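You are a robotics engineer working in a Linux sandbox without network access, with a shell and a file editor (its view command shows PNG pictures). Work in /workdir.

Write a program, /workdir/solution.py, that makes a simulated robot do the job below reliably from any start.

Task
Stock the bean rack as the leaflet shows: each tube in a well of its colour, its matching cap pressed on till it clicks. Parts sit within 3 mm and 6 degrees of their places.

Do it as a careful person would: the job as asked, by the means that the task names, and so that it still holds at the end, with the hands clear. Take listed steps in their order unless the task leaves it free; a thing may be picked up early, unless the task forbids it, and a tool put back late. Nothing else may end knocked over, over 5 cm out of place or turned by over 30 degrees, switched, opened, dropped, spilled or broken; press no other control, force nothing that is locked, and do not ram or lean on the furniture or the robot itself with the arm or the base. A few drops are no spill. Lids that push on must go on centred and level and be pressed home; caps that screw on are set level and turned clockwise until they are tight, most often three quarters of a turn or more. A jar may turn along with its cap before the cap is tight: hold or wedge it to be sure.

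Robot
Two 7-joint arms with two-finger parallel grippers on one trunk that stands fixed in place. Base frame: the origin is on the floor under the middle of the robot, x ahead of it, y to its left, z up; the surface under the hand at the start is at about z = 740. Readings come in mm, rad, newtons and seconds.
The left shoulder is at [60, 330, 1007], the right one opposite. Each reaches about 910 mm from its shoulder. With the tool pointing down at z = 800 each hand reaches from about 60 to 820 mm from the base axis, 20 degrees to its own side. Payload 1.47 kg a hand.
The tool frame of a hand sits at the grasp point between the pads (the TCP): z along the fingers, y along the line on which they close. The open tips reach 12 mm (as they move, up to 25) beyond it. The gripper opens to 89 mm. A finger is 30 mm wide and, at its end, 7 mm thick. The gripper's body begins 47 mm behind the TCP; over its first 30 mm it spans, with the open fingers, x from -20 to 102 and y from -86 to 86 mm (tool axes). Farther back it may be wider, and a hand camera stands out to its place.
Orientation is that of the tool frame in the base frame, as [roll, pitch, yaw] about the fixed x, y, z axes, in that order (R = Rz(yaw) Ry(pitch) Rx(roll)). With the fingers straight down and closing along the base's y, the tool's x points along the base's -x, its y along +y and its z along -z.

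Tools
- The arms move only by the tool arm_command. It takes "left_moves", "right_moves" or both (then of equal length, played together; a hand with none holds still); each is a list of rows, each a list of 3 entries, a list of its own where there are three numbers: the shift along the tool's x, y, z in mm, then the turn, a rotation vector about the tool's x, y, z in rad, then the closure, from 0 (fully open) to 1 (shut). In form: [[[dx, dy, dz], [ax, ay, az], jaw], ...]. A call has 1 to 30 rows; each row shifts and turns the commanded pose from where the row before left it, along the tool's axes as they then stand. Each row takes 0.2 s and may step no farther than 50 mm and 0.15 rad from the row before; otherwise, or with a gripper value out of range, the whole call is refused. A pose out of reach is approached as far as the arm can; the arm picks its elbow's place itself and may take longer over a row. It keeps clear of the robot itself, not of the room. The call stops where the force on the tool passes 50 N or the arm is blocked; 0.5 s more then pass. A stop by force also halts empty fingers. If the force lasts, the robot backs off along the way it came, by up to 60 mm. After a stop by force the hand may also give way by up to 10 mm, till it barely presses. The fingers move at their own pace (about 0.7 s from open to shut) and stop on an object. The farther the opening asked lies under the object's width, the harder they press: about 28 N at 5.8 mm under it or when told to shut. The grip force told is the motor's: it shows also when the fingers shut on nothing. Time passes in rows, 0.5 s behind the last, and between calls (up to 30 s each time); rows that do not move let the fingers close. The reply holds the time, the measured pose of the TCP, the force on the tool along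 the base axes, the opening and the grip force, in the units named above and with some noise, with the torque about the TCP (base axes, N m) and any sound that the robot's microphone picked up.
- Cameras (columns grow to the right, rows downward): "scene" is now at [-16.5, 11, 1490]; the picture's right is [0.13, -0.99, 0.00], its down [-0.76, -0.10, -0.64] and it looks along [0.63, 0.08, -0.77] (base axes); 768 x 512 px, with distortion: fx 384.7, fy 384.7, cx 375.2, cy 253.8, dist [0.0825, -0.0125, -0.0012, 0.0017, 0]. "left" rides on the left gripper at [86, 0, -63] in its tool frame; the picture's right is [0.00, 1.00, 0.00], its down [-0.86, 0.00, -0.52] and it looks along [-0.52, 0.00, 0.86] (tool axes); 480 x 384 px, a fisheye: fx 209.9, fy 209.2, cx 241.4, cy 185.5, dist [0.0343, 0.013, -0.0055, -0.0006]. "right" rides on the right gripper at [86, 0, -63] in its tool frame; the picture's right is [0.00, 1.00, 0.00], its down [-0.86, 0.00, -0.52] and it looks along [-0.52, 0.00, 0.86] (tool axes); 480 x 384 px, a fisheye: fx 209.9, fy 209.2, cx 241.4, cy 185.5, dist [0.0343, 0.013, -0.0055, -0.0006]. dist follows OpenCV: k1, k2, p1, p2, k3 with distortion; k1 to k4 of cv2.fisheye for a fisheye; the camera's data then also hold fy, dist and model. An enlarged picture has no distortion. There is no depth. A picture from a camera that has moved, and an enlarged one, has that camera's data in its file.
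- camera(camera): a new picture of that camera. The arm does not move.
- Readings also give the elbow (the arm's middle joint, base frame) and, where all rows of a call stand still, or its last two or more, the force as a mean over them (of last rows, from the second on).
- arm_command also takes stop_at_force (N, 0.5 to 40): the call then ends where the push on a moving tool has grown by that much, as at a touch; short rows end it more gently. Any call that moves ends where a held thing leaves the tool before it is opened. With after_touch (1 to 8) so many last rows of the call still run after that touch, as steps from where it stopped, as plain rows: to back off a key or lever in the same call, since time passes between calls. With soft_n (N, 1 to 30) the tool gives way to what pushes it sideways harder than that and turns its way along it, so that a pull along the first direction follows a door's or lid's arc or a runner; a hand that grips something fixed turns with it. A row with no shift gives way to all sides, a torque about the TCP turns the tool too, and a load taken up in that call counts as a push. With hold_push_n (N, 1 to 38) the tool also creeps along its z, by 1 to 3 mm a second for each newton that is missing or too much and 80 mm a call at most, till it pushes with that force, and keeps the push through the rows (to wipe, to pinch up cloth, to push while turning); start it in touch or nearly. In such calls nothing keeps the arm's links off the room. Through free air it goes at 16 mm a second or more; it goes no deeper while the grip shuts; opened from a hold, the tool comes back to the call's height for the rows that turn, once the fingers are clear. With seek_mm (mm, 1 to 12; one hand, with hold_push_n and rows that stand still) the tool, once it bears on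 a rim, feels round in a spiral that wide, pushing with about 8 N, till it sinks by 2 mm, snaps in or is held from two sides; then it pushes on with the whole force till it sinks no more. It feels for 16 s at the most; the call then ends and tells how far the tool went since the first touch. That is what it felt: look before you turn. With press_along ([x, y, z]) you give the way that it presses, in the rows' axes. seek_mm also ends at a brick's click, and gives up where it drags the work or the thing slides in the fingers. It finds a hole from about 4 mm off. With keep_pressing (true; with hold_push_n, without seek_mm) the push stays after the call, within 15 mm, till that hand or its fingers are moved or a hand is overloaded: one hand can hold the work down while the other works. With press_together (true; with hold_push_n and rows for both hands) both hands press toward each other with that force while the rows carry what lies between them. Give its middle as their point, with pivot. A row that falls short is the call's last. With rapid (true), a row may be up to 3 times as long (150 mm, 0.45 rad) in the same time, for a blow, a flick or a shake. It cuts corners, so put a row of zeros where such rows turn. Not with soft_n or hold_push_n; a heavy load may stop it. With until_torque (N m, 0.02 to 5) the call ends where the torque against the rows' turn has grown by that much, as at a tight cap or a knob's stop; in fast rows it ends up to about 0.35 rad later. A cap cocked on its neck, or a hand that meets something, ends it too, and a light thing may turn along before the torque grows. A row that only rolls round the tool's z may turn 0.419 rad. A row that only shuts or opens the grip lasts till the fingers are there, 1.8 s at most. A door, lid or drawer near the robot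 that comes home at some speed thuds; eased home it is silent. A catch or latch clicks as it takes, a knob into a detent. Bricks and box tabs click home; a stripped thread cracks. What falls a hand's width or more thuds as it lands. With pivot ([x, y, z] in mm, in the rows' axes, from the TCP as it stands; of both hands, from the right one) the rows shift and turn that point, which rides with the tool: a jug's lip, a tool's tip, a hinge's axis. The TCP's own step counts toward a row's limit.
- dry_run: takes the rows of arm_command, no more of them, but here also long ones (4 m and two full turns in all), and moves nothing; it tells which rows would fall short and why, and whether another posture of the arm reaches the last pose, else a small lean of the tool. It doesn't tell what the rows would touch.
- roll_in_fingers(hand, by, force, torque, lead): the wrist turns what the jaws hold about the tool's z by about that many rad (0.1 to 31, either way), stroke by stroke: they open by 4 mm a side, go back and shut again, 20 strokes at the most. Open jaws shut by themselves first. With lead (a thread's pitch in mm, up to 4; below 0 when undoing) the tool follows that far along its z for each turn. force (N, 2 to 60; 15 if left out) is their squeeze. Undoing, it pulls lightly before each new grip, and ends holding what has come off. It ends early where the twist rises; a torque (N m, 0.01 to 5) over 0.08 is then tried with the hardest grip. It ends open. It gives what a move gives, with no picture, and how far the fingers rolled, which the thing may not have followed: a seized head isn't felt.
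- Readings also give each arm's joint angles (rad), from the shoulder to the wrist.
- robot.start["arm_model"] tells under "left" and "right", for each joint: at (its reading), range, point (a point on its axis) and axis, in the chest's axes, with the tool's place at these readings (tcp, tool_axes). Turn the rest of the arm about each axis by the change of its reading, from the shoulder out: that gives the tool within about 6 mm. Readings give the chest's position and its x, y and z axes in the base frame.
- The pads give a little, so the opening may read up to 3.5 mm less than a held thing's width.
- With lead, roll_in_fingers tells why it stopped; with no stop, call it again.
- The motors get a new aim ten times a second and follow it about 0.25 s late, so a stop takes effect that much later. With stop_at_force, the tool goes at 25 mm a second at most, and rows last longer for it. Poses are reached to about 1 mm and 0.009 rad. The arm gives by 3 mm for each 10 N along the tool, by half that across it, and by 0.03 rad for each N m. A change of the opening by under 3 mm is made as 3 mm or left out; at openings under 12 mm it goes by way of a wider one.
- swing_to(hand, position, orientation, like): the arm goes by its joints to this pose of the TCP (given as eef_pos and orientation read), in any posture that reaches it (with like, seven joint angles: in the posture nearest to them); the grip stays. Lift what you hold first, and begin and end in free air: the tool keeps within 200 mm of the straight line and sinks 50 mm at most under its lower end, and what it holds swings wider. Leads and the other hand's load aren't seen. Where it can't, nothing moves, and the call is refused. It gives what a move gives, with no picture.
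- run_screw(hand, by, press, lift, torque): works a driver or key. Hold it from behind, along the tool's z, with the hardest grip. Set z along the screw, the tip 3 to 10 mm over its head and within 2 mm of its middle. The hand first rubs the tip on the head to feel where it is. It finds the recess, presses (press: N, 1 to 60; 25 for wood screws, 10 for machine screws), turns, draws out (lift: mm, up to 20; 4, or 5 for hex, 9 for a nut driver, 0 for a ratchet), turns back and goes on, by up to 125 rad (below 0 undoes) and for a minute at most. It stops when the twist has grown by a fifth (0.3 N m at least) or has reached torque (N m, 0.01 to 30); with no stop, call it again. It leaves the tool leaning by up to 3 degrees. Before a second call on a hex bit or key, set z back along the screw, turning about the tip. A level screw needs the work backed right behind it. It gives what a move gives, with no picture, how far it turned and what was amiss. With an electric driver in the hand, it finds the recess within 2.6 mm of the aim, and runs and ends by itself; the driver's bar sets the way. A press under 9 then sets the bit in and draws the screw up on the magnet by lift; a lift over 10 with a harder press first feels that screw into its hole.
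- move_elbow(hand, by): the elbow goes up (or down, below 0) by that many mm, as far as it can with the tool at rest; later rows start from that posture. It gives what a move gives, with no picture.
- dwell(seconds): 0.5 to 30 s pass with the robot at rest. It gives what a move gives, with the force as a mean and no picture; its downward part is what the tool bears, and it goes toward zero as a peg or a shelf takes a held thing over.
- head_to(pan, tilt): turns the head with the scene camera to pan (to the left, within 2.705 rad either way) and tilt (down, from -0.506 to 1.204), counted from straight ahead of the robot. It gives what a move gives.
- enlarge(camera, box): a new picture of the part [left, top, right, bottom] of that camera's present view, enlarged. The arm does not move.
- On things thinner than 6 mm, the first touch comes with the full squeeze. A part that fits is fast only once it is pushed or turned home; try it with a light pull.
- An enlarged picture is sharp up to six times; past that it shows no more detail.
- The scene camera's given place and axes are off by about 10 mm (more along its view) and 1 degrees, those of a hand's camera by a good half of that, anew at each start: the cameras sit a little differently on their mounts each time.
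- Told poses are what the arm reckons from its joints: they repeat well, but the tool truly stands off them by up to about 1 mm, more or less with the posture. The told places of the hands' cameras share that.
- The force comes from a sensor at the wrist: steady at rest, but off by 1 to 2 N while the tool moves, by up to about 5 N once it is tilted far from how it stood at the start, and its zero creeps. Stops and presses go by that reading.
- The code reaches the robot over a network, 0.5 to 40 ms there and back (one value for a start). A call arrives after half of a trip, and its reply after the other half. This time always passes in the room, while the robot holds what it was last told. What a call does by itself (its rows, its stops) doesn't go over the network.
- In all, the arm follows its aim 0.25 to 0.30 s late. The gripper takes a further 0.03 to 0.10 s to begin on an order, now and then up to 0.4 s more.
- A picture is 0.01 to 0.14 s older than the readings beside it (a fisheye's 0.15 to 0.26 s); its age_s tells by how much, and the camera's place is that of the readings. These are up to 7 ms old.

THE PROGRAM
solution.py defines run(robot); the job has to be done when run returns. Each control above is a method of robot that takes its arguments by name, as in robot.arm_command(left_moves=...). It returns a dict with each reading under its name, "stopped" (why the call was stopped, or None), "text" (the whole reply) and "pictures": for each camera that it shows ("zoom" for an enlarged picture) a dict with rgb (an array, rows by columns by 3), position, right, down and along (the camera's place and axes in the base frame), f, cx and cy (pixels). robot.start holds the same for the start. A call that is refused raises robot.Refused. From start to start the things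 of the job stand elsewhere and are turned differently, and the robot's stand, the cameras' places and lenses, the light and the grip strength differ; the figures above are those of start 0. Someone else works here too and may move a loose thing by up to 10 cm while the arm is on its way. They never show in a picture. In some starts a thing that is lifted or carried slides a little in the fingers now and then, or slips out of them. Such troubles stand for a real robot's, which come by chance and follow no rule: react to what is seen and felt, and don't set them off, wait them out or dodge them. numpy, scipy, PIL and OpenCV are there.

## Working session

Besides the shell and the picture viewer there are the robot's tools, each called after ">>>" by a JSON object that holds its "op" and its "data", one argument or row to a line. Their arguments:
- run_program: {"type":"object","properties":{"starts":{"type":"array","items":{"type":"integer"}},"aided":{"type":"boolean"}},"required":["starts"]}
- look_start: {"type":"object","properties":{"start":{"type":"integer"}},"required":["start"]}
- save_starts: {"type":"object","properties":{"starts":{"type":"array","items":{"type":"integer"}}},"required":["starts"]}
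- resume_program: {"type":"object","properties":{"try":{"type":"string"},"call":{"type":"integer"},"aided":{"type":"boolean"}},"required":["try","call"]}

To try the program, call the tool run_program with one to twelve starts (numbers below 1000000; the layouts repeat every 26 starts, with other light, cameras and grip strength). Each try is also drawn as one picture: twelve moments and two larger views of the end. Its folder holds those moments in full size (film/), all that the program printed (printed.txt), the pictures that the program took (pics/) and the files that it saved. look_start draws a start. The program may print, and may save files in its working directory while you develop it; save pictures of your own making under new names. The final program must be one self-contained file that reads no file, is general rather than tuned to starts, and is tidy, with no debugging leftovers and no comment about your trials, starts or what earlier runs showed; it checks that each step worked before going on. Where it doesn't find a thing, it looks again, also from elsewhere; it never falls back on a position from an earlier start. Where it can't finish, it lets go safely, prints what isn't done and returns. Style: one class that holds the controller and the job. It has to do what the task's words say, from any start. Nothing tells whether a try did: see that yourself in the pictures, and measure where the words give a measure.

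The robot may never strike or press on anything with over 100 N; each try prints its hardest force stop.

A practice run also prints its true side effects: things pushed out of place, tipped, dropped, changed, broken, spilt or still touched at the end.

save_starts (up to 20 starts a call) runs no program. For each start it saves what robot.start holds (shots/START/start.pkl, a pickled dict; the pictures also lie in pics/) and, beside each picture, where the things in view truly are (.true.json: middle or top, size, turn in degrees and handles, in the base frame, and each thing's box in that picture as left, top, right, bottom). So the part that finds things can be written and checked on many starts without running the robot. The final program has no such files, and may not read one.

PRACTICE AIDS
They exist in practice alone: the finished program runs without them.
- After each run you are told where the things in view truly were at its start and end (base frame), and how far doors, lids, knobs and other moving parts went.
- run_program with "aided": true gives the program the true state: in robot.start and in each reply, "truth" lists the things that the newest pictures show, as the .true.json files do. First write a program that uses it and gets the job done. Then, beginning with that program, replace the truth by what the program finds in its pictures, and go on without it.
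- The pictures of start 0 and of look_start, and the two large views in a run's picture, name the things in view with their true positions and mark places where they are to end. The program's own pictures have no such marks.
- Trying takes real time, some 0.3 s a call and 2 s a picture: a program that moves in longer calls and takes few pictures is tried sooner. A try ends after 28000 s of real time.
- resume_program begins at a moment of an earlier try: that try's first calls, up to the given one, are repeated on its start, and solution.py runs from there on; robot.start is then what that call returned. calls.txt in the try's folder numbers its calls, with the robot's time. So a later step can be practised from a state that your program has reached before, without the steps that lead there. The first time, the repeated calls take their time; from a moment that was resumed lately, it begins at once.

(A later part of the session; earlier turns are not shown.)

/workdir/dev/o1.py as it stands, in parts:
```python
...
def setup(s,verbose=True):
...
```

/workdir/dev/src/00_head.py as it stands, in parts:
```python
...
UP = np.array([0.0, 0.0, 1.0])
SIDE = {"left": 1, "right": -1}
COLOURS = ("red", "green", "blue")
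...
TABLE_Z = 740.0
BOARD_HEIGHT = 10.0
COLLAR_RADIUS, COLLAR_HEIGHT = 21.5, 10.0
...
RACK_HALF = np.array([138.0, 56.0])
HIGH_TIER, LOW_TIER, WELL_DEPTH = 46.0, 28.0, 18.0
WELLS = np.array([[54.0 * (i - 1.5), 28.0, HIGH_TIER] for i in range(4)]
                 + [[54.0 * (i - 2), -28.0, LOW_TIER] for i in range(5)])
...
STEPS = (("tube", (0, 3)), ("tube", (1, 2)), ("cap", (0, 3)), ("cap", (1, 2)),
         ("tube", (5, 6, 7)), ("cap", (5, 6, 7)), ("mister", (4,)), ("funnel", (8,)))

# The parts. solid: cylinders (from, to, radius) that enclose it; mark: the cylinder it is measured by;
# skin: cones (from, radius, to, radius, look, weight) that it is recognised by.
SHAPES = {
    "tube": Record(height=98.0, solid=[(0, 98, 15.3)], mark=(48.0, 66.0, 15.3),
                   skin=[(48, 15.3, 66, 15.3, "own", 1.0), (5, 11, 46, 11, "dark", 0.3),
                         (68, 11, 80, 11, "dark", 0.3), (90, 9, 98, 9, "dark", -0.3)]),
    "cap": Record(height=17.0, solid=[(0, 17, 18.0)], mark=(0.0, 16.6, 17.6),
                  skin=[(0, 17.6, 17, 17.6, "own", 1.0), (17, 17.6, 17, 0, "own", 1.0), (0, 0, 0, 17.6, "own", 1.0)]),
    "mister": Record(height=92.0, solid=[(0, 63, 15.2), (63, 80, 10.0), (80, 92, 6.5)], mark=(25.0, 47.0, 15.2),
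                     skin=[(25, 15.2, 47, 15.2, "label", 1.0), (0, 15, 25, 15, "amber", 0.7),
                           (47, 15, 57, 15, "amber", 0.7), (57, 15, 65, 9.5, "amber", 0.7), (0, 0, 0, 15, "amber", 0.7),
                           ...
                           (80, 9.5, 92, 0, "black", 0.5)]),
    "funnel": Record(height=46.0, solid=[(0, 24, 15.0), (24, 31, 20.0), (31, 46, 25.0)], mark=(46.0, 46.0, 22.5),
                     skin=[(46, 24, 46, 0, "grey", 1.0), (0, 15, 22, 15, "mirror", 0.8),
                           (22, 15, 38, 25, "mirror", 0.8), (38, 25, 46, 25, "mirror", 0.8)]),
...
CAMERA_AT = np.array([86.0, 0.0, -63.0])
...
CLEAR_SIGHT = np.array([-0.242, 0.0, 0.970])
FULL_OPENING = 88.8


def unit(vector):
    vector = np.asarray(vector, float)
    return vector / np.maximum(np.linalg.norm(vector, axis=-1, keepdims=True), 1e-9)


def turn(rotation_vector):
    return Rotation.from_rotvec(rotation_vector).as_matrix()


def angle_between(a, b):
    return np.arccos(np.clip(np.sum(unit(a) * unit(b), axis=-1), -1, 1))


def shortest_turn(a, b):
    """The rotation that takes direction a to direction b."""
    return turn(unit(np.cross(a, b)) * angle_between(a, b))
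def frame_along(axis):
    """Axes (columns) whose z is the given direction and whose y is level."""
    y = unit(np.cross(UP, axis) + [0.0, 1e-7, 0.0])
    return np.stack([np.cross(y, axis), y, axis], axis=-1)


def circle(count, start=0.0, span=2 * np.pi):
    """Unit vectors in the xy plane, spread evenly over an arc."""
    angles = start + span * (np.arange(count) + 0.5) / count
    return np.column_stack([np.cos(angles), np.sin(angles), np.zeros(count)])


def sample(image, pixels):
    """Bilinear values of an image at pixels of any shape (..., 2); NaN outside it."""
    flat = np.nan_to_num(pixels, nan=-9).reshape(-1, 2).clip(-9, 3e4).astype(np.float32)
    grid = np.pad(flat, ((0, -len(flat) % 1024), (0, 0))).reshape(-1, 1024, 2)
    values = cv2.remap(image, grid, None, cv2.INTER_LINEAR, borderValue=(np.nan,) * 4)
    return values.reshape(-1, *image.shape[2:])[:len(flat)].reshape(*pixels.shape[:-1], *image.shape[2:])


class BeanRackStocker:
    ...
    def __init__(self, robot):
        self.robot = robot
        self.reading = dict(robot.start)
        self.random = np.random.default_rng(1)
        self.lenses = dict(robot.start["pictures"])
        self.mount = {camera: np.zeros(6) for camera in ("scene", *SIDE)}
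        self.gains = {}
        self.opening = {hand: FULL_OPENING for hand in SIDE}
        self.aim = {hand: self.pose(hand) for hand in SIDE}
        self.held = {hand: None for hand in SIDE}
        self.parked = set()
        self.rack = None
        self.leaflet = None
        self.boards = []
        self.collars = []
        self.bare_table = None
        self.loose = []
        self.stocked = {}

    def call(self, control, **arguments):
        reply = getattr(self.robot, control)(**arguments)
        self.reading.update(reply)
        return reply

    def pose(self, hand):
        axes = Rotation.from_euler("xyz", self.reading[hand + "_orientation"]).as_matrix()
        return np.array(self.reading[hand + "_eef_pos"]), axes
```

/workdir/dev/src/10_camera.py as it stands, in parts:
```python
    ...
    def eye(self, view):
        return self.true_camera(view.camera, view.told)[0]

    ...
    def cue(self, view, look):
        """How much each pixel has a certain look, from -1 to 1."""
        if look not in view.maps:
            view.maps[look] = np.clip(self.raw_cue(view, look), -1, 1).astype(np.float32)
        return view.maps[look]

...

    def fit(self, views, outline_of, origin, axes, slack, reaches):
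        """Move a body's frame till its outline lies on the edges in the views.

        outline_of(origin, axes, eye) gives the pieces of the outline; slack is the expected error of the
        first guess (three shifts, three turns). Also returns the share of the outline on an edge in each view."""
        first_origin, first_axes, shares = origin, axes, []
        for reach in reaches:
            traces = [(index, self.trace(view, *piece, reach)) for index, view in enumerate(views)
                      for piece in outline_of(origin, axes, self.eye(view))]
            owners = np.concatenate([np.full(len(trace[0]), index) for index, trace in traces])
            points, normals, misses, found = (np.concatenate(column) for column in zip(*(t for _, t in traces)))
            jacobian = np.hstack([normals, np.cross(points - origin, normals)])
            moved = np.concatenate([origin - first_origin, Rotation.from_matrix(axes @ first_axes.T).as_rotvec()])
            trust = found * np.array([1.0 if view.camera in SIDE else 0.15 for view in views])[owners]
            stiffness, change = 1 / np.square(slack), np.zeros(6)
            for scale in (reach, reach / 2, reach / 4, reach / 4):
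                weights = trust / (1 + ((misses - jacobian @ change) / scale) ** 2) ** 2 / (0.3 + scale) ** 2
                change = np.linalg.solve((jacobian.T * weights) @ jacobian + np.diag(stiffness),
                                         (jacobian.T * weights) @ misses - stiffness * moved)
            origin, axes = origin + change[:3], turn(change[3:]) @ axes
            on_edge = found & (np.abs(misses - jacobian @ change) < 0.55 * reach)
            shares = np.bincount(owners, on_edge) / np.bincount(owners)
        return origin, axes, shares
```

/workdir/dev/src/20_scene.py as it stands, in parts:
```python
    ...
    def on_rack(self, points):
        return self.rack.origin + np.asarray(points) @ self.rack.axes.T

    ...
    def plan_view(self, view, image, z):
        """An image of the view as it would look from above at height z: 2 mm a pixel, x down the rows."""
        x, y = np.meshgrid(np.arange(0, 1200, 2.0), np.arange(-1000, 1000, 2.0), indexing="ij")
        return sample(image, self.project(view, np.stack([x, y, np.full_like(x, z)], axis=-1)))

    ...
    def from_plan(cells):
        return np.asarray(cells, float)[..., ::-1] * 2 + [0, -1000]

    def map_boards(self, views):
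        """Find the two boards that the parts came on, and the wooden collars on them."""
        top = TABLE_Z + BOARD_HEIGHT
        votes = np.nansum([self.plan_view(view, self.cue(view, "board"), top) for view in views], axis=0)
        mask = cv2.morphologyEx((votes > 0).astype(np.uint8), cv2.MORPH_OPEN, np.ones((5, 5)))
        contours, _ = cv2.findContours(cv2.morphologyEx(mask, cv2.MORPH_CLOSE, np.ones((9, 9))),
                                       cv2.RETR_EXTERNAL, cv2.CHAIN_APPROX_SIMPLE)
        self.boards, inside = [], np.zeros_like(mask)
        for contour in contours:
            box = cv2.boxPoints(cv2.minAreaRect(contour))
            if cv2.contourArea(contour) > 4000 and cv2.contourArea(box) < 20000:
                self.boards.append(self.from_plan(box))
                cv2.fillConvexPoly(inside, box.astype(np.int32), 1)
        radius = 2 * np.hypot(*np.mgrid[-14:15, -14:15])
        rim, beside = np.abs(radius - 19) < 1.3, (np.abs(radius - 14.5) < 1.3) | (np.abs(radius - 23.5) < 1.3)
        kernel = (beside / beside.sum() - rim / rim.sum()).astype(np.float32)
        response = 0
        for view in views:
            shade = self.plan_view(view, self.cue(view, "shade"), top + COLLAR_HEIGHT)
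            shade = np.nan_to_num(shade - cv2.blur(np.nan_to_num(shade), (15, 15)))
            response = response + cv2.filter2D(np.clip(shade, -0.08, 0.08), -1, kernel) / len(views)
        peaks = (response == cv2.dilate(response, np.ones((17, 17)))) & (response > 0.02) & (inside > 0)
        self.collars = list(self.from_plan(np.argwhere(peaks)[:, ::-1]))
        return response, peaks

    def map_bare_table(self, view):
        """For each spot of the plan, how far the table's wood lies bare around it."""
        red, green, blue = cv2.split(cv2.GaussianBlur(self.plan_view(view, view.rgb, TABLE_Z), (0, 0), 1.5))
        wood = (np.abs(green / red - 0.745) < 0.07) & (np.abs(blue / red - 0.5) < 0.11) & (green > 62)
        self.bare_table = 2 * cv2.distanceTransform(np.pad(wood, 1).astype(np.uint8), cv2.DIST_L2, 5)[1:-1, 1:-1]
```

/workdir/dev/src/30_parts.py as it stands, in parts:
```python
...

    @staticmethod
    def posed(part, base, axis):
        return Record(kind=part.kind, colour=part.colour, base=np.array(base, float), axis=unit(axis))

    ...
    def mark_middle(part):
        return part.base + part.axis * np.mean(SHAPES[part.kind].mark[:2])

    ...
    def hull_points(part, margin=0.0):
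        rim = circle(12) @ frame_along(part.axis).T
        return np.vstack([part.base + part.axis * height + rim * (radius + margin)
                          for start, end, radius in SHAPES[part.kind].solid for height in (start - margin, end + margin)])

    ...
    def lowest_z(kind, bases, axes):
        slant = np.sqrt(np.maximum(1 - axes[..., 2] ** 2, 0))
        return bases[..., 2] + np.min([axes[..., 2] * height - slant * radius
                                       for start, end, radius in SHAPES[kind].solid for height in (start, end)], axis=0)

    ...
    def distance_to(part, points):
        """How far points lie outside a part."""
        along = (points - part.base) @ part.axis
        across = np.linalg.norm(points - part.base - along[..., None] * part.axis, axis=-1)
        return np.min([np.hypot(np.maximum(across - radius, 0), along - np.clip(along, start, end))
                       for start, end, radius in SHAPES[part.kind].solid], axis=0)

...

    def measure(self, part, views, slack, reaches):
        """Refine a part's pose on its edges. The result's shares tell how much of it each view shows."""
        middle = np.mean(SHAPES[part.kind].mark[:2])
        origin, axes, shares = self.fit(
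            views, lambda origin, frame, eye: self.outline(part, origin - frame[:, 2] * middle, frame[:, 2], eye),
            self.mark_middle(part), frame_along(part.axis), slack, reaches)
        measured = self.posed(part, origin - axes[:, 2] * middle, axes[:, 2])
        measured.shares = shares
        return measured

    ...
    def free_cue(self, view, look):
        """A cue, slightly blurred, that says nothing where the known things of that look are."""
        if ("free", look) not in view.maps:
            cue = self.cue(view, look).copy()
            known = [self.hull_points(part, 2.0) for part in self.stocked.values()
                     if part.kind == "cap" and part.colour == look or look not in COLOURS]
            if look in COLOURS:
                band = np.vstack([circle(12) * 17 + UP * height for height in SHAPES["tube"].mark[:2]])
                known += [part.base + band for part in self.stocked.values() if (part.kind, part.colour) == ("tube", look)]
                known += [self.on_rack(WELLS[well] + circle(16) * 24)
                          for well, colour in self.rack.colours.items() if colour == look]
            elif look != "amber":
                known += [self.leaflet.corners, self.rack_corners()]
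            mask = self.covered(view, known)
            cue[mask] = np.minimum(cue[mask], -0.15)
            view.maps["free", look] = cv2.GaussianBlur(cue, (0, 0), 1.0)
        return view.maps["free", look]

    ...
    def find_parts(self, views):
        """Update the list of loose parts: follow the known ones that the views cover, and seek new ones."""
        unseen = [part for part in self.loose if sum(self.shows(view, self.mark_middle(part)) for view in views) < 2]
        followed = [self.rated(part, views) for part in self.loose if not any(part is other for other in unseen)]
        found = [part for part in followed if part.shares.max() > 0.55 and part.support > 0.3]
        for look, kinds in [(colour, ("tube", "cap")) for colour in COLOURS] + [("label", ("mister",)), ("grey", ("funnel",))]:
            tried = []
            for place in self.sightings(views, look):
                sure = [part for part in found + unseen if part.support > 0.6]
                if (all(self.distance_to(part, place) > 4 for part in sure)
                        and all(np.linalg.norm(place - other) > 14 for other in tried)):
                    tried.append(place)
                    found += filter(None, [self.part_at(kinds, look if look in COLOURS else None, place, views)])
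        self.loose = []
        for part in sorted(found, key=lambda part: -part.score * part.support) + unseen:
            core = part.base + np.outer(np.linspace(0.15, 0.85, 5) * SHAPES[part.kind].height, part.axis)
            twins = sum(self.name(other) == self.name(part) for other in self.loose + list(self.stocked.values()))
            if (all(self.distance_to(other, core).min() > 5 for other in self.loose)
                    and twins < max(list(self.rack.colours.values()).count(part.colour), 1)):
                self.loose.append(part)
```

View /tmp/m.png

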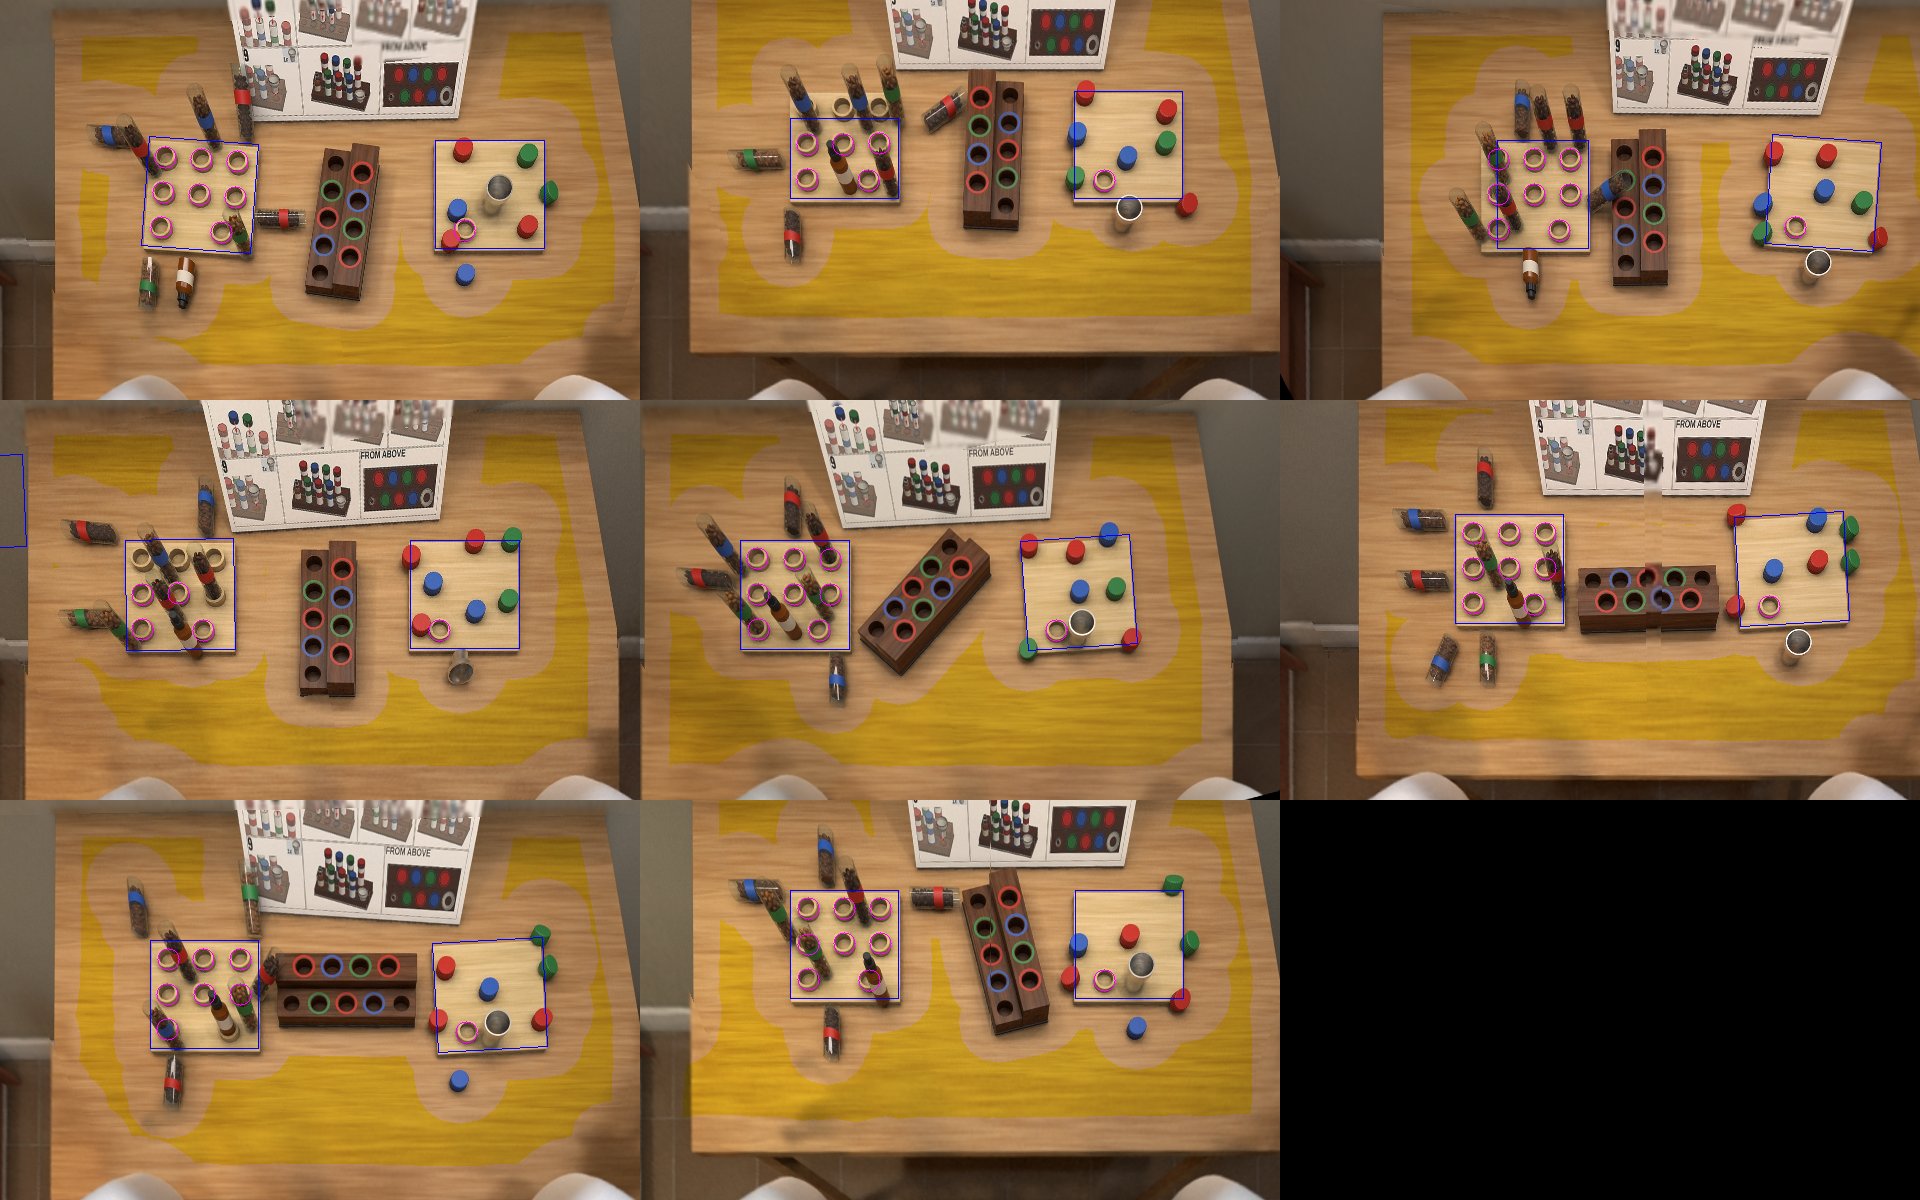

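```bash
cd /workdir/dev; python3 - <<'EOF'
p='src/20_scene.py'; s=open(p).read()
a=s.index("    def map_boards"); b=s.index("        radius = 2 * np.hypot")
s=s[:a]+'''    def map_boards(self, views):
        """Find the two square boards that the parts came on, and the wooden collars on them."""
        top, size = TABLE_Z + BOARD_HEIGHT, int(BOARD_SIZE / 2)
        votes = np.nan_to_num([self.plan_view(view, self.cue(view, "board"), top) for view in views], nan=-1)
        votes = np.sort(votes, axis=0)[-2:].mean(axis=0).astype(np.float32)
        self.boards, inside = [], np.zeros(votes.shape, np.uint8)
        squares = []
        for degrees in range(-45, 45):
            kernel = np.zeros((size * 3 // 2 + 1,) * 2, np.float32)
            box = cv2.boxPoints(((0, 0), (size, size), degrees))
            cv2.fillConvexPoly(kernel, np.round(16 * (box + len(kernel) // 2)).astype(np.int32), 1, shift=4)
            match = cv2.filter2D(votes, -1, kernel / kernel.sum())[BOARD_ROWS]
            middle = int(self.rack.origin[1] + 1000) // 2
            for side, columns in enumerate((slice(middle - 240, middle), slice(middle, middle + 240))):
                _, best, _, cell = cv2.minMaxLoc(match[:, columns])
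                squares.append((side, best, box + cell + [columns.start, BOARD_ROWS.start]))
        for side in (0, 1):
            _, best, box = max((square for square in squares if square[0] == side), key=lambda square: square[1])
            if best > -0.2:
                self.boards.append(self.from_plan(box))
                cv2.fillConvexPoly(inside, box.astype(np.int32), 1)
'''+s[b:]
s=s.replace("BOARD_ROWS.start","rows.start").replace("[BOARD_ROWS]","[rows]").replace('''        squares = []
        for degrees''','''        rows, middle, squares = slice(200, 450), int(self.rack.origin[1] + 1000) // 2, []
        for degrees''').replace('''            middle = int(self.rack.origin[1] + 1000) // 2
''','')
s=s.replace("(response > 0.02)","(response > 0.017)")
s=s.replace("wood = (np.abs(green / red - 0.745) < 0.07) & (np.abs(blue / red - 0.5) < 0.11) & (green > 62)","wood = (np.abs(green - 0.745 * red) < 0.07 * red) & (np.abs(blue - 0.5 * red) < 0.11 * red) & (green > 62)")
open(p,'w').write(s)

p='src/00_head.py'; s=open(p).read()
s=s.replace("BOARD_HEIGHT = 10.0","BOARD_SIZE, BOARD_HEIGHT = 216.0, 10.0")
s=s.replace('''# The parts. solid: cylinders (from, to, radius) that enclose it; mark: the cylinder it is measured by;
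# skin''','''CAP_OVERLAP = 11.5

# The parts. solid: cylinders (from, to, radius) that enclose it; grips: those that it is taken by;
# mark: the one that it is measured by;
# skin''').replace('''("funnel", (8,)))

CAP_OVERLAP''','''("funnel", (8,)))
CAP_OVERLAP''')
s=s.replace('solid=[(0, 98, 15.3)], mark','solid=[(0, 98, 15.3)], grips=[(40, 98, 15.0)], mark')
s=s.replace('solid=[(0, 17, 18.0)], mark','solid=[(0, 17, 18.0)], grips=[(0, 17, 18.0)], mark')
s=s.replace('(80, 92, 6.5)], mark','(80, 92, 6.5)],\n                     grips=[(20, 57, 15.0)], mark')
s=s.replace('(31, 46, 25.0)], mark','(31, 46, 25.0)],\n                     grips=[(38, 46, 25.0)], mark')
s=s.replace('''FULL_OPENING = 88.8
''','''FULL_OPENING = 88.8
FINGER_PLAY = 8.0
# Boxes (x, y and z from and to). A finger's are measured outward from its pad and from its tip.
FINGER_BOXES = [(-16, 16, 0, 7.3, -39.5, 0), (-8.5, 8.5, 7.3, 14.3, -46, -8.5), (-14.5, 14.5, 4, 17.5, -53, -39.5),
                (-10, 10, 17, 26, -60, -45), (-10, 10, 26, 35, -68, -53), (-7, 7, 35, 51, -80, -63)]
BODY_BOXES = [(-22, 30, -52, 52, -77, -47), (-37, 37, -52, 52, -150, -77), (-56, -33, -25, 25, -120, -83),
              (76, 107, -14, 14, -90, -57), (36, 80, -6, 6, -125, -80), (-50, 50, -50, 50, -185, -150),
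              (-40, 40, -40, 40, -310, -185)]
LEANS = np.radians([0, *(sign * lean for lean in (10, 20, 32, 45, 55, 70, 90, 110, 135) for sign in (1, -1))])
STEEPEST_TILT = np.radians(60)
FULL_STRETCH = 636.0
PARKING = np.array([330.0, 520.0, 1030.0])

# Heights of everything on the table are mapped in 1 mm cells, widened by each of these margins.
MAP_ORIGIN, MAP_SHAPE = np.array([100.0, -850.0]), (900, 1700)
MARGINS = (1, 3, 6, 10, 22)
MARGIN_COSTS = np.array([np.inf, 4.0, 1.5, 0.5, 0.0])
''')
s=s.replace('''        self.opening = {hand: FULL_OPENING for hand in SIDE}
        self.aim = {hand: self.pose(hand) for hand in SIDE}
''','''        self.jaw = {hand: 0.0 for hand in SIDE}
        self.clicks = 0
''')
s=s.replace('''        self.reading.update(reply)
''','''        self.reading.update(reply)
        self.clicks += any(line.startswith("heard") and ("snap" in line or "click" in line)
                           for line in reply["text"].splitlines())
''')
s=s.replace('''        self.stocked = {}
''','''        self.stocked = {}
        self.setbacks = 0
''')
s=s.replace('''def sample(image''','''def box_points(boxes, spacing):
    """Points on the surfaces of boxes."""
    clouds = []
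    for box in np.reshape(boxes, (-1, 3, 2)):
        ticks = [np.linspace(low, high, int(np.ceil((high - low) / spacing)) + 1) for low, high in box]
        grid = np.array(list(product(*ticks)))
        clouds.append(grid[np.any((grid == box[:, 0]) | (grid == box[:, 1]), axis=1)])
    return np.vstack(clouds)


def sample(image''')
open(p,'w').write(s)

p='src/10_camera.py'; s=open(p).read()
s=s.replace('''    def fit(self, views, outline_of, origin, axes, slack, reaches):''','''    def fit(self, views, outline_of, origin, axes, slack, reaches, slack_axes=np.eye(3)):''')
s=s.replace('''        first_origin, first_axes, shares = origin, axes, []
''','''        first_origin, first_axes, shares = origin, axes, []
        basis = np.kron(np.eye(2), slack_axes)
        stiffness = basis / np.square(slack) @ basis.T
''')
s=s.replace('''            stiffness, change = 1 / np.square(slack), np.zeros(6)
''','''            change = np.zeros(6)
''').replace("np.diag(stiffness)","stiffness").replace("stiffness * moved","stiffness @ moved")
open(p,'w').write(s)
p='src/30_parts.py'; s=open(p).read()
s=s.replace("def measure(self, part, views, slack, reaches):","def measure(self, part, views, slack, reaches, slack_axes=np.eye(3)):").replace("frame_along(part.axis), slack, reaches)","frame_along(part.axis), slack, reaches, slack_axes)")
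s=s.replace('''            known = [self.hull_points(part, 2.0) for part in self.stocked.values()
                     if part.kind == "cap" and part.colour == look or look not in COLOURS]''','''            stocked = self.stocked_parts()
            known = [self.hull_points(part, 2.0) for part in stocked
                     if part.kind == "cap" and part.colour == look or look not in COLOURS]''')
s=s.replace("for part in self.stocked.values() if (part.kind, part.colour)","for part in stocked if (part.kind, part.colour)")
s=s.replace("self.loose + list(self.stocked.values())","self.loose + self.stocked_parts()")
s=s.replace('''    @staticmethod
    def name(part):''','''    def within(self, part, origin, axes):
        """A part's pose in the frame with this origin and these axes."""
        return self.posed(part, (part.base - origin) @ axes, part.axis @ axes)

    def out_of(self, part, origin, axes):
        """The pose in the base frame of a part that is given in the frame with this origin and these axes."""
        return self.posed(part, origin + axes @ part.base, axes @ part.axis)

    def stocked_parts(self):
        return [self.out_of(part, self.rack.origin, self.rack.axes) for part in self.stocked.values()]

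    @staticmethod
    def name(part):''')
open(p,'w').write(s)
EOF
cat > src/40_plan.py <<'EOF'

    # ------------------------------------------------------------------ room for the hand

    def leaflet_distance(self, points):
        """A lower bound of the distance to the leaflet and the stand behind it."""
        corners, along, normal = self.leaflet.corners, self.leaflet.along, self.leaflet.normal
        normals = np.array([normal, along, -along, UP])
        return np.max(points @ normals.T - np.max(corners @ normals.T, axis=0), axis=-1)

    @staticmethod
    def cells(points):
        rows, columns = (np.clip(points[..., i] - MAP_ORIGIN[i] + 0.5, 0, MAP_SHAPE[i] - 1).astype(np.int32) for i in (0, 1))
        return rows * MAP_SHAPE[1] + columns

    def add_part(self, heights, part):
        rim = circle(170) @ frame_along(part.axis).T
        for start, end, radius in SHAPES[part.kind].solid:
            profile = [(height, radius) for height in np.arange(start, end, 0.7)]
            profile += list(product((start, end), np.arange(radius, 0, -0.7)))
            points = np.vstack([part.base + part.axis * height + rim * size for height, size in profile])
            np.maximum.at(heights.ravel(), self.cells(points), points[:, 2].astype(np.float32))

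    def terrain(self, without=None):
        """The height of the top of everything over the table, once for each of the margins."""
        heights = np.full(MAP_SHAPE, TABLE_Z, np.float32)

        def slab(corners, z):
            cells = np.round(16 * (np.asarray(corners)[:, 1::-1] - MAP_ORIGIN[::-1])).astype(np.int32)
            cv2.fillConvexPoly(heights, cv2.convexHull(cells), float(z), shift=4)

        for board in self.boards:
            slab(board, TABLE_Z + BOARD_HEIGHT)
        for collar in self.collars:
            slab(collar + circle(16)[:, :2] * COLLAR_RADIUS, TABLE_Z + BOARD_HEIGHT + COLLAR_HEIGHT)
        for near, z in ((-RACK_HALF[1], LOW_TIER), (0.0, HIGH_TIER)):
            slab(self.on_rack([[x, y, 0] for x in (-RACK_HALF[0], RACK_HALF[0]) for y in (near, RACK_HALF[1])]), TABLE_Z + z)
        foot, top = self.leaflet.corners[:2], self.leaflet.corners[2:]
        for share in np.linspace(0, 1, 60):
            edge = foot + (top - foot) * share
            slab(np.vstack([edge, top - self.leaflet.normal * 200]), edge[:, 2].max() + 5)
        heights[-30:] = 2 * TABLE_Z
        for part in self.loose + self.stocked_parts():
            if part is not without:
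                self.add_part(heights, part)
        maps = []
        for margin, growth in zip(MARGINS, np.diff([0, *MARGINS])):
            shape = cv2.MORPH_ELLIPSE if growth < 6 else cv2.MORPH_RECT
            heights = cv2.dilate(heights, cv2.getStructuringElement(shape, (2 * growth + 1,) * 2))
            on_floor = (heights < TABLE_Z + BOARD_HEIGHT + 1) & (margin < MARGINS[-1])
            maps.append((heights + np.where(on_floor, np.float32(1.8), np.float32(margin + 0.8))).ravel())
        return maps

    @staticmethod
    def tip_length(opening):
        """How far the fingers reach beyond the TCP."""
        return np.sqrt(3025 - (opening / 2 - 9) ** 2) - 29.9

    def hand_points(self, opening, with_body=True):
        finger = np.vstack([box_points(FINGER_BOXES[:2], 7.0), box_points(FINGER_BOXES[2:], 12.0)])
        finger = finger + [0, opening / 2, self.tip_length(opening)]
        return np.vstack([finger, finger * [1, -1, 1]] + [box_points(BODY_BOXES, 24.0)] * with_body)

    def load_points(self, hand):
        """The hand and what it holds, in its tool frame."""
        points = self.hand_points(self.reading[hand + "_grip_width"])
        return np.vstack([points, self.hull_points(self.held[hand])]) if self.held[hand] else points

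    @staticmethod
    def placed(points, positions, axes):
        return positions[:, None].astype(np.float32) + points.astype(np.float32) @ axes.transpose(0, 2, 1).astype(np.float32)

    def lift_needed(self, terrain, points):
        """For each cloud of points, how far it has to rise to pass over everything near it."""
        return np.max(terrain[-1][self.cells(points)] - points[..., 2], axis=-1)

    # ------------------------------------------------------------------ reach

    def forward(self, hand, joints):
        """For rows of joint angles: the TCP, the tool's axes, and a point on and the direction of each joint."""
        model, count = self.robot.start["arm_model"][hand], len(joints)
        rotation = np.tile(np.transpose(self.robot.start["chest axes"]), (count, 1, 1))
        shift, points, axes = np.tile(self.robot.start["chest position"], (count, 1)), [], []
        for angles, at, point, axis in zip(joints.T, model["at"], np.array(model["point"]), unit(model["axis"])):
            points.append(shift + rotation @ point)
            axes.append(rotation @ axis)
            rotation = rotation @ turn(np.outer(angles - at, axis))
            shift = points[-1] - rotation @ point
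        tool = rotation @ np.transpose(model["tool_axes"])
        return shift + rotation @ np.array(model["tcp"]), tool, np.stack(points, axis=1), np.stack(axes, axis=1)

    def postures(self, hand, positions, axes):
        """Elbow-up joint angles for tool poses, and a cost of each: infinite where it is out of reach."""
        joints = np.tile([0.0, 0.2, 0.0, 1.6, 0.0, 1.3, 0.0], (len(positions), 1))
        shoulder = self.forward(hand, joints[:1])[2][0, 0]
        wrists = positions - 250 * axes[:, :, 2] - shoulder
        joints[:, 0] = -SIDE[hand] * np.arctan2(wrists[:, 1], wrists[:, 0])
        _, tool, _, spins = self.forward(hand, joints)
        twist = Rotation.from_matrix(tool.transpose(0, 2, 1) @ axes).as_quat(canonical=True)
        joints[:, 6] = 2 * np.arctan2(twist[:, 2], twist[:, 3]) * np.sum(spins[:, 6] * tool[:, :, 2], axis=1)
        for _ in range(9):
            tcp, tool, points, spins = self.forward(hand, joints)
            error = np.hstack([(positions - tcp) / 300, Rotation.from_matrix(axes @ tool.transpose(0, 2, 1)).as_rotvec()])
            jacobian = np.concatenate([np.cross(spins, tcp[:, None] - points) / 300, spins], axis=2)
            jacobian[:, 2] = 0
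            step = np.linalg.solve(jacobian @ jacobian.transpose(0, 2, 1) + 1e-3 * np.eye(7), jacobian @ error[..., None])
            joints += step[..., 0] / np.maximum(np.abs(step).max(axis=1) / 0.7, 1)
        joints[:, 6] = (joints[:, 6] + np.pi) % (2 * np.pi) - np.pi
        low, high = np.transpose(self.robot.start["arm_model"][hand]["range"])
        room = np.minimum(joints - low, high - joints).min(axis=1)
        stretch = np.linalg.norm(points[:, 5] - shoulder, axis=1)
        crossing = np.maximum(-SIDE[hand] * (wrists[:, 1] + shoulder[1]) - 40, 0)
        costs = (np.maximum(stretch - 590, 0) / 40) ** 2 + (crossing / 110) ** 2 + 2 * np.maximum(0.7 - room, 0)
        costs += 0.25 * joints[:, 4] ** 2 + 0.04 * joints[:, 6] ** 2
        fine = (np.abs(error).max(axis=1) < 0.01) & (room > 0.2) & (stretch < FULL_STRETCH) & (crossing < 240)
        return joints, np.where(fine & (joints[:, 5] > 0.15) & (np.abs(joints[:, 4]) < 1.7), costs, np.inf)

    # ------------------------------------------------------------------ grasps

    def grasps(self, part):
        """Ways to hold a part, as its pose in the tool frame, each with its width and a cost."""
        grasps = []
        for low, high, radius in SHAPES[part.kind].grips:
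            tip, hand = self.tip_length(2 * radius), self.hand_points(2 * radius + 2)
            for lean, depth, height in product(LEANS, (-3, 2.5, 6, 13), np.linspace(low, high, 5)):
                axis = np.array([np.sin(lean), 0, -np.cos(lean)])
                grasp = self.posed(part, UP * (tip - depth) - axis * height, axis)
                line = grasp.base + np.outer(np.linspace(low, high, 30), axis)
                inset = np.minimum(16 - np.abs(line[:, 0]), np.minimum(tip - line[:, 2], line[:, 2] - tip + 39))
                contact = np.mean(inset > 1.5) * (high - low) / min(high - low, 28)
                if contact > 0.45 and self.distance_to(grasp, hand).min() > 0.3 and self.hull_points(grasp)[:, 2].min() > -40:
                    grasp.width = 2 * radius
                    grasp.cost = 4 * (1 - min(contact, 1)) + 0.3 * max(6 - inset.max(), 0)
                    grasps.append(grasp)
        return grasps

    def hand_poses(self, grasps, part, terrain):
        """The tool's poses that hold a part with each grasp, spun about its axis, and what their room costs."""
        spins = frame_along(part.axis) @ turn(np.outer(np.arange(24) * np.pi / 12, UP))
        frames = np.array([np.column_stack([np.cross([0, 1, 0], grasp.axis), np.cross(grasp.axis, np.cross([0, 1, 0], grasp.axis)), grasp.axis])
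                           for grasp in grasps])
        axes = spins[None] @ frames.transpose(0, 2, 1)[:, None]
        positions = part.base - np.einsum("gsij,gj->gsi", axes, np.array([grasp.base for grasp in grasps]))
        tilts = angle_between(axes[..., 2], -UP)
        own = np.zeros(MAP_SHAPE, np.float32)
        self.add_part(own, part)
        poses = Record(positions=positions, axes=axes, grades=np.zeros(tilts.shape, int), lifts=np.zeros(tilts.shape))
        part_lift = self.lift_needed(terrain, self.hull_points(part))
        widths = np.array([grasp.width for grasp in grasps])
        for width in np.unique(widths):
            upright = (tilts < STEEPEST_TILT) & (widths == width)[:, None]
            points = self.placed(self.hand_points(width + FINGER_PLAY), positions[upright], axes[upright])
            cells, shut = self.cells(points), self.placed(self.hand_points(width, False), positions[upright], axes[upright])
            passes = np.all(points[..., 2] > own.ravel()[cells], axis=1) & np.all(shut[..., 2] > terrain[0][self.cells(shut)], axis=1)
            poses.grades[upright] = passes * sum(np.all(points[..., 2] > heights[cells], axis=1) for heights in terrain[:-1])
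            poses.lifts[upright] = np.maximum(self.lift_needed(terrain, points), max(part_lift, 35)) + 4
        poses.costs = MARGIN_COSTS[poses.grades] + 2.5 * tilts ** 2
        return poses

    def reach_costs(self, hand, poses, wanted):
        """The costs of poses with the arm's share, for the wanted grasps: down at the part and lifted."""
        costs = np.full(poses.costs.shape, np.inf)
        chosen = np.isfinite(poses.costs) & wanted[:, None]
        if chosen.any():
            lifted = poses.positions[chosen] + np.outer(poses.lifts[chosen], UP)
            reach = self.postures(hand, np.vstack([poses.positions[chosen], lifted]), np.vstack([poses.axes[chosen]] * 2))[1]
            noise = self.random.random(chosen.sum()) * 0.4 * min(self.setbacks, 5)
            costs[chosen] = poses.costs[chosen] + reach.reshape(2, -1).mean(axis=0) + noise
        return costs

    def mark_in_sight(self, grasp):
        """Whether the hand's own camera can measure a part that is held like this."""
        sight = CAMERA_AT - self.mark_middle(grasp)
        return grasp.kind in ("cap", "funnel") or np.sin(angle_between(sight, grasp.axis)) > 0.36

    def plan_transfer(self, part, goal, terrain):
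        """The cheapest hand, grasp and pose to take a part with so that it can be put at the goal, or None."""
        grasps = self.grasps(part)
        take, put = self.hand_poses(grasps, part, terrain), self.hand_poses(grasps, goal, terrain)
        own_costs = np.array([grasp.cost + 1.5 * (not self.mark_in_sight(grasp)) for grasp in grasps])
        rough = own_costs + take.costs.min(axis=1) + put.costs.min(axis=1)
        leans = np.array([grasp.axis for grasp in grasps]).round(3)
        alike = np.all(leans[:, None] == leans[None], axis=2)
        wanted = np.isfinite(rough) & (np.sum(alike & (rough[None] < rough[:, None]), axis=1) < 3)
        plans = []
        for hand in SIDE:
            costs = self.reach_costs(hand, take, wanted)
            costs += (own_costs + self.reach_costs(hand, put, np.isfinite(costs).any(axis=1)).min(axis=1))[:, None]
            best = np.unravel_index(np.argmin(costs), costs.shape)
            plans.append(Record(hand=hand, cost=costs[best], grasp=grasps[best[0]], position=take.positions[best],
                                axes=take.axes[best], lift=take.lifts[best], grade=take.grades[best], part=part, goal=goal))
        plan = min(plans, key=lambda plan: plan.cost)
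        return plan if np.isfinite(plan.cost) else None

    def plan_putting(self, hand, goal):
        """The best pose to put the held part at the goal with, or None."""
        poses = self.hand_poses([self.held[hand]], goal, self.terrain())
        costs = self.reach_costs(hand, poses, np.array([True]))[0]
        best = 0, np.argmin(costs)
        if np.isfinite(costs.min()):
            return Record(position=poses.positions[best], axes=poses.axes[best], lift=poses.lifts[best])
        return None

    def seat(self, kind, well):
        """The pose in which a part is stocked."""
        base = WELLS[well] - UP * WELL_DEPTH
        if kind == "cap":
            base = self.stocked["tube", well].base + UP * (SHAPES["tube"].height - CAP_OVERLAP)
        return Record(kind=kind, colour=self.rack.colours.get(well), base=self.on_rack(base), axis=UP)

    def table_spots(self, part):
        """Poses for a part on the bare table, where both hands reach it: standing, or else lying."""
        cells = np.argwhere(self.bare_table[::5, ::5] > 40) * 5
        spots = np.column_stack([self.from_plan(cells[:, ::-1]), np.full(len(cells), TABLE_Z)])
        room = self.bare_table[tuple(cells.T)]
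        room = np.minimum(room, np.max(np.abs((spots - self.rack.origin) @ self.rack.axes)[:, :2] - RACK_HALF, axis=1))
        for other in self.loose:
            if other is not part:
                room = np.minimum(room, self.distance_to(other, spots + UP * 15))
        costs = np.linalg.norm(spots[:, :2] - [430, 0], axis=1) + 5 * np.maximum(85 - room, 0)
        standing, lying = [], []
        for _ in range(2):
            spot = spots[np.argmin(costs)]
            costs += 300 * (np.linalg.norm(spots - spot, axis=1) < 120)
            standing.append(self.posed(part, spot, UP))
            for axis in circle(2, 0.0) @ turn(UP * np.pi / 2):
                base = spot - axis * SHAPES[part.kind].height / 2
                lying.append(self.posed(part, base + UP * (TABLE_Z - self.lowest_z(part.kind, base, axis)), axis))
        return standing + lying

    def plan_move(self, part, seat):
        """Take a part straight to its seat if that is easy, else to the table, to be taken anew from there."""
        terrain = self.terrain(without=part)
        direct = seat and part.axis[2] > 0.5 and self.plan_transfer(part, seat, terrain)
        spots = self.table_spots(part)
        if direct and (direct.cost < 5 or np.linalg.norm(part.base - spots[0].base) < 60):
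            return direct
        for spot in spots:
            if staged := self.plan_transfer(part, spot, terrain):
                return direct if direct and direct.cost < staged.cost + 3.5 else staged
        return direct or None
EOF
cat > t5.py <<'EOF'
from o2 import *
import pickle
def world(s):
    J,V=setup(s,False)
    J.map_boards([V[k] for k in V if k.startswith(('zone','scene_l','scene_ri'))]); J.map_bare_table(V['scene'])
    for h in SIDE: J.find_parts([V[f'scene_{h}'],V[f'zone_{h}_0'],V[f'zone_{h}_1']])
    return J
def desc(J,pl):
    g=pl.grasp
    return '%s cost %.1f lean %.0f tilt %.0f grade %d lift %.0f gcost %.1f'%(pl.hand,pl.cost,np.degrees(np.arctan2(g.axis[0],-g.axis[2])),np.degrees(angle_between(pl.axes[:,2],-UP)),pl.grade,pl.lift,g.cost)
if __name__=='__main__':
  for s in map(int,sys.argv[1:]):
    f=f'/tmp/world{s}.pkl'
    try: J=job(s); J.__dict__.update(pickle.load(open(f,'rb')))
    except FileNotFoundError:
        J=world(s); pickle.dump({k:getattr(J,k) for k in 'rack leaflet boards collars bare_table loose mount'.split()},open(f,'wb'))
    print('start',s,J.rack.origin,len(J.boards),len(J.collars))
    for kind,wells in STEPS:
        for well in wells:
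            seat=J.seat(kind,well); done=False
            for part in [p for p in J.loose if J.name(p)==J.name(seat)]:
                line='  %-10s %d %s t%2.0f'%(J.name(part),well,part.base.round(),np.degrees(angle_between(part.axis,UP))); t=time.time()
                for k in range(3):
                    pl=J.plan_move(part,seat)
                    if not pl: line+=' | NONE'; break
                    line+=' | '+desc(J,pl); J.loose=[p for p in J.loose if p is not part]
                    if pl.goal is seat: J.stocked[kind,well]=J.within(seat,J.rack.origin,J.rack.axes); done=True; break
                    part=pl.goal; J.loose.append(part); line+=' -> %s'%part.base[:2]
                print(line,'%.1fs'%(time.time()-t))
                if done: break
            if not done: J.stocked[kind,well]=J.within(seat,J.rack.origin,J.rack.axes)
EOF
export OMP_NUM_THREADS=1 OPENBLAS_NUM_THREADS=1; python3 t5.py 0 > /tmp/a.txt 2>&1 & python3 t5.py 12 > /tmp/b.txt 2>&1; wait; cat /tmp/a.txt /tmp/b.txt
```

```text
start 0 [548.61  34.47 740.  ] 2 9
  red tube   0 [728. 226. 748.] t43 | left cost 9.3 lean -55 tilt 16 grade 1 lift 63 gcost 1.2 1.0s
  red tube   3 [565. 206. 755.] t90 | right cost 5.3 lean -55 tilt 35 grade 3 lift 54 gcost 1.2 -> [420. -90.] | right cost 0.0 lean 0 tilt 0 grade 4 lift 39 gcost 0.0 1.7s
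  blue tube  1 [725. 442. 755.] t90 | left cost 0.6 lean 90 tilt 15 grade 4 lift 39 gcost 0.1 -> [371. -90.] | right cost 5.8 lean -55 tilt 35 grade 4 lift 39 gcost 1.2 -> [420. -90.] | right cost 0.0 lean 0 tilt 0 grade 4 lift 39 gcost 0.0 2.4s
  green tube 2 [479. 418. 755.] t90 | left cost 0.8 lean -90 tilt 15 grade 4 lift 39 gcost 0.1 -> [371. -90.] | right cost 5.8 lean -55 tilt 35 grade 4 lift 39 gcost 1.2 -> [420. -90.] | right cost 0.0 lean 0 tilt 0 grade 4 lift 39 gcost 0.0 2.2s
  red cap    0 [ 513. -181.  750.] t 0 | right cost 2.0 lean 0 tilt 0 grade 3 lift 40 gcost 0.9 0.5s
  red cap    3 [ 540. -332.  750.] t 0 | right cost 1.4 lean 0 tilt 0 grade 4 lift 69 gcost 0.9 0.6s
  blue cap   1 [ 452. -213.  740.] t 0 | right cost 1.5 lean 0 tilt 0 grade 4 lift 39 gcost 0.9 0.6s
  green cap  2 [ 682. -332.  748.] t 9 | right cost 2.4 lean -10 tilt 1 grade 4 lift 39 gcost 1.7 0.5s
  green tube 5 [499. 226. 750.] t 0 | left cost 0.0 lean 0 tilt 0 grade 4 lift 39 gcost 0.0 0.9s
  red tube   6 [661. 413. 750.] t 0 | left cost 0.7 lean 10 tilt 10 grade 4 lift 39 gcost 0.0 0.8s
  blue tube  7 [714. 290. 750.] t 0 | left cost 0.7 lean 10 tilt 10 grade 4 lift 39 gcost 0.0 0.8s
  green cap  5 [ 610. -373.  747.] t28 | right cost 3.0 lean 10 tilt 18 grade 4 lift 39 gcost 1.7 0.6s
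  red cap    6 [ 693. -206.  750.] t 0 | right cost 1.5 lean 0 tilt 0 grade 4 lift 39 gcost 0.9 0.6s
  blue cap   7 [ 573. -194.  750.] t 0 | right cost 3.4 lean 0 tilt 0 grade 2 lift 68 gcost 1.3 0.5s
  mister     4 [476. 345. 755.] t90 | left cost 0.8 lean -90 tilt 0 grade 4 lift 39 gcost 0.1 -> [374. -90.] | right cost 5.4 lean -45 tilt 45 grade 4 lift 105 gcost 1.0 -> [420. -90.] | left cost 2.7 lean -20 tilt 20 grade 4 lift 58 gcost 0.0 1.7s
  funnel     8 [ 585. -262.  750.] t 0 | right cost 3.2 lean 0 tilt 0 grade 4 lift 39 gcost 1.5 0.7s
start 12 [684.36 -11.76 740.  ] 2 9
  red tube   0 [804. 177. 755.] t90 | left cost 1.5 lean 90 tilt 15 grade 4 lift 54 gcost 0.1 -> [381.  -0.] | left cost 5.2 lean -45 tilt 45 grade 4 lift 39 gcost 1.0 -> [430.   0.] | right cost 1.0 lean 20 tilt 20 grade 4 lift 39 gcost 0.0 2.5s
  red tube   3 [582. 335. 755.] t90 | left cost 0.5 lean -90 tilt 0 grade 4 lift 51 gcost 0.1 -> [381.  -0.] | left cost 5.2 lean -45 tilt 45 grade 4 lift 39 gcost 1.0 -> [430.   0.] | right cost 0.0 lean 0 tilt 0 grade 4 lift 39 gcost 0.0 2.5s
  blue tube  1 [818. 434. 755.] t90 | left cost 1.6 lean 90 tilt 15 grade 4 lift 40 gcost 0.1 -> [381.  -0.] | left cost 5.6 lean -55 tilt 35 grade 4 lift 39 gcost 1.2 -> [430.   0.] | right cost 0.6 lean 10 tilt 10 grade 4 lift 39 gcost 0.0 2.3s
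  green tube 2 [725. 415. 750.] t 0 | left cost 0.6 lean 10 tilt 10 grade 4 lift 39 gcost 0.0 0.8s
  red cap    0 [ 601. -360.  747.] t22 | right cost 3.0 lean 20 tilt 11 grade 4 lift 39 gcost 0.9 0.6s
  red cap    3 [ 642. -145.  747.] t24 | right cost 3.7 lean -20 tilt 12 grade 2 lift 56 gcost 0.9 0.5s
  blue cap   1 [ 547. -277.  740.] t 0 | right cost 2.9 lean 10 tilt 10 grade 4 lift 39 gcost 1.7 0.5s
  green cap  2 [ 713. -378.  746.] t21 | right cost 2.1 lean 10 tilt 14 grade 4 lift 39 gcost 1.3 0.5s
  green tube 5 [655. 349. 750.] t 0 | left cost 0.6 lean 20 tilt 20 grade 4 lift 39 gcost 0.0 0.8s
  red tube   6 [762. 269. 750.] t 0 | left cost 0.7 lean 10 tilt 10 grade 4 lift 39 gcost 0.0 0.7s
  blue tube  7 [835. 345. 755.] t90 | NONE 1.6s
  green cap  5 [ 826. -348.  747.] t22 | right cost 6.8 lean 55 tilt 33 grade 2 lift 39 gcost 0.0 1.7s
  red cap    6 [ 722. -259.  750.] t 0 | right cost 2.5 lean 10 tilt 10 grade 4 lift 39 gcost 1.7 0.6s
  blue cap   7 [ 704. -157.  750.] t 0 | right cost 1.5 lean 0 tilt 0 grade 4 lift 39 gcost 0.9 0.5s
  mister     4 [607. 235. 750.] t 0 | left cost 0.6 lean -20 tilt 20 grade 4 lift 39 gcost 0.0 -> [430.   0.] | left cost 8.5 lean -45 tilt 45 grade 4 lift 39 gcost 0.5 1.7s
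  funnel     8 [ 632. -270.  750.] t 0 | right cost 2.5 lean 10 tilt 10 grade 4 lift 39 gcost 0.8 0.7s
```

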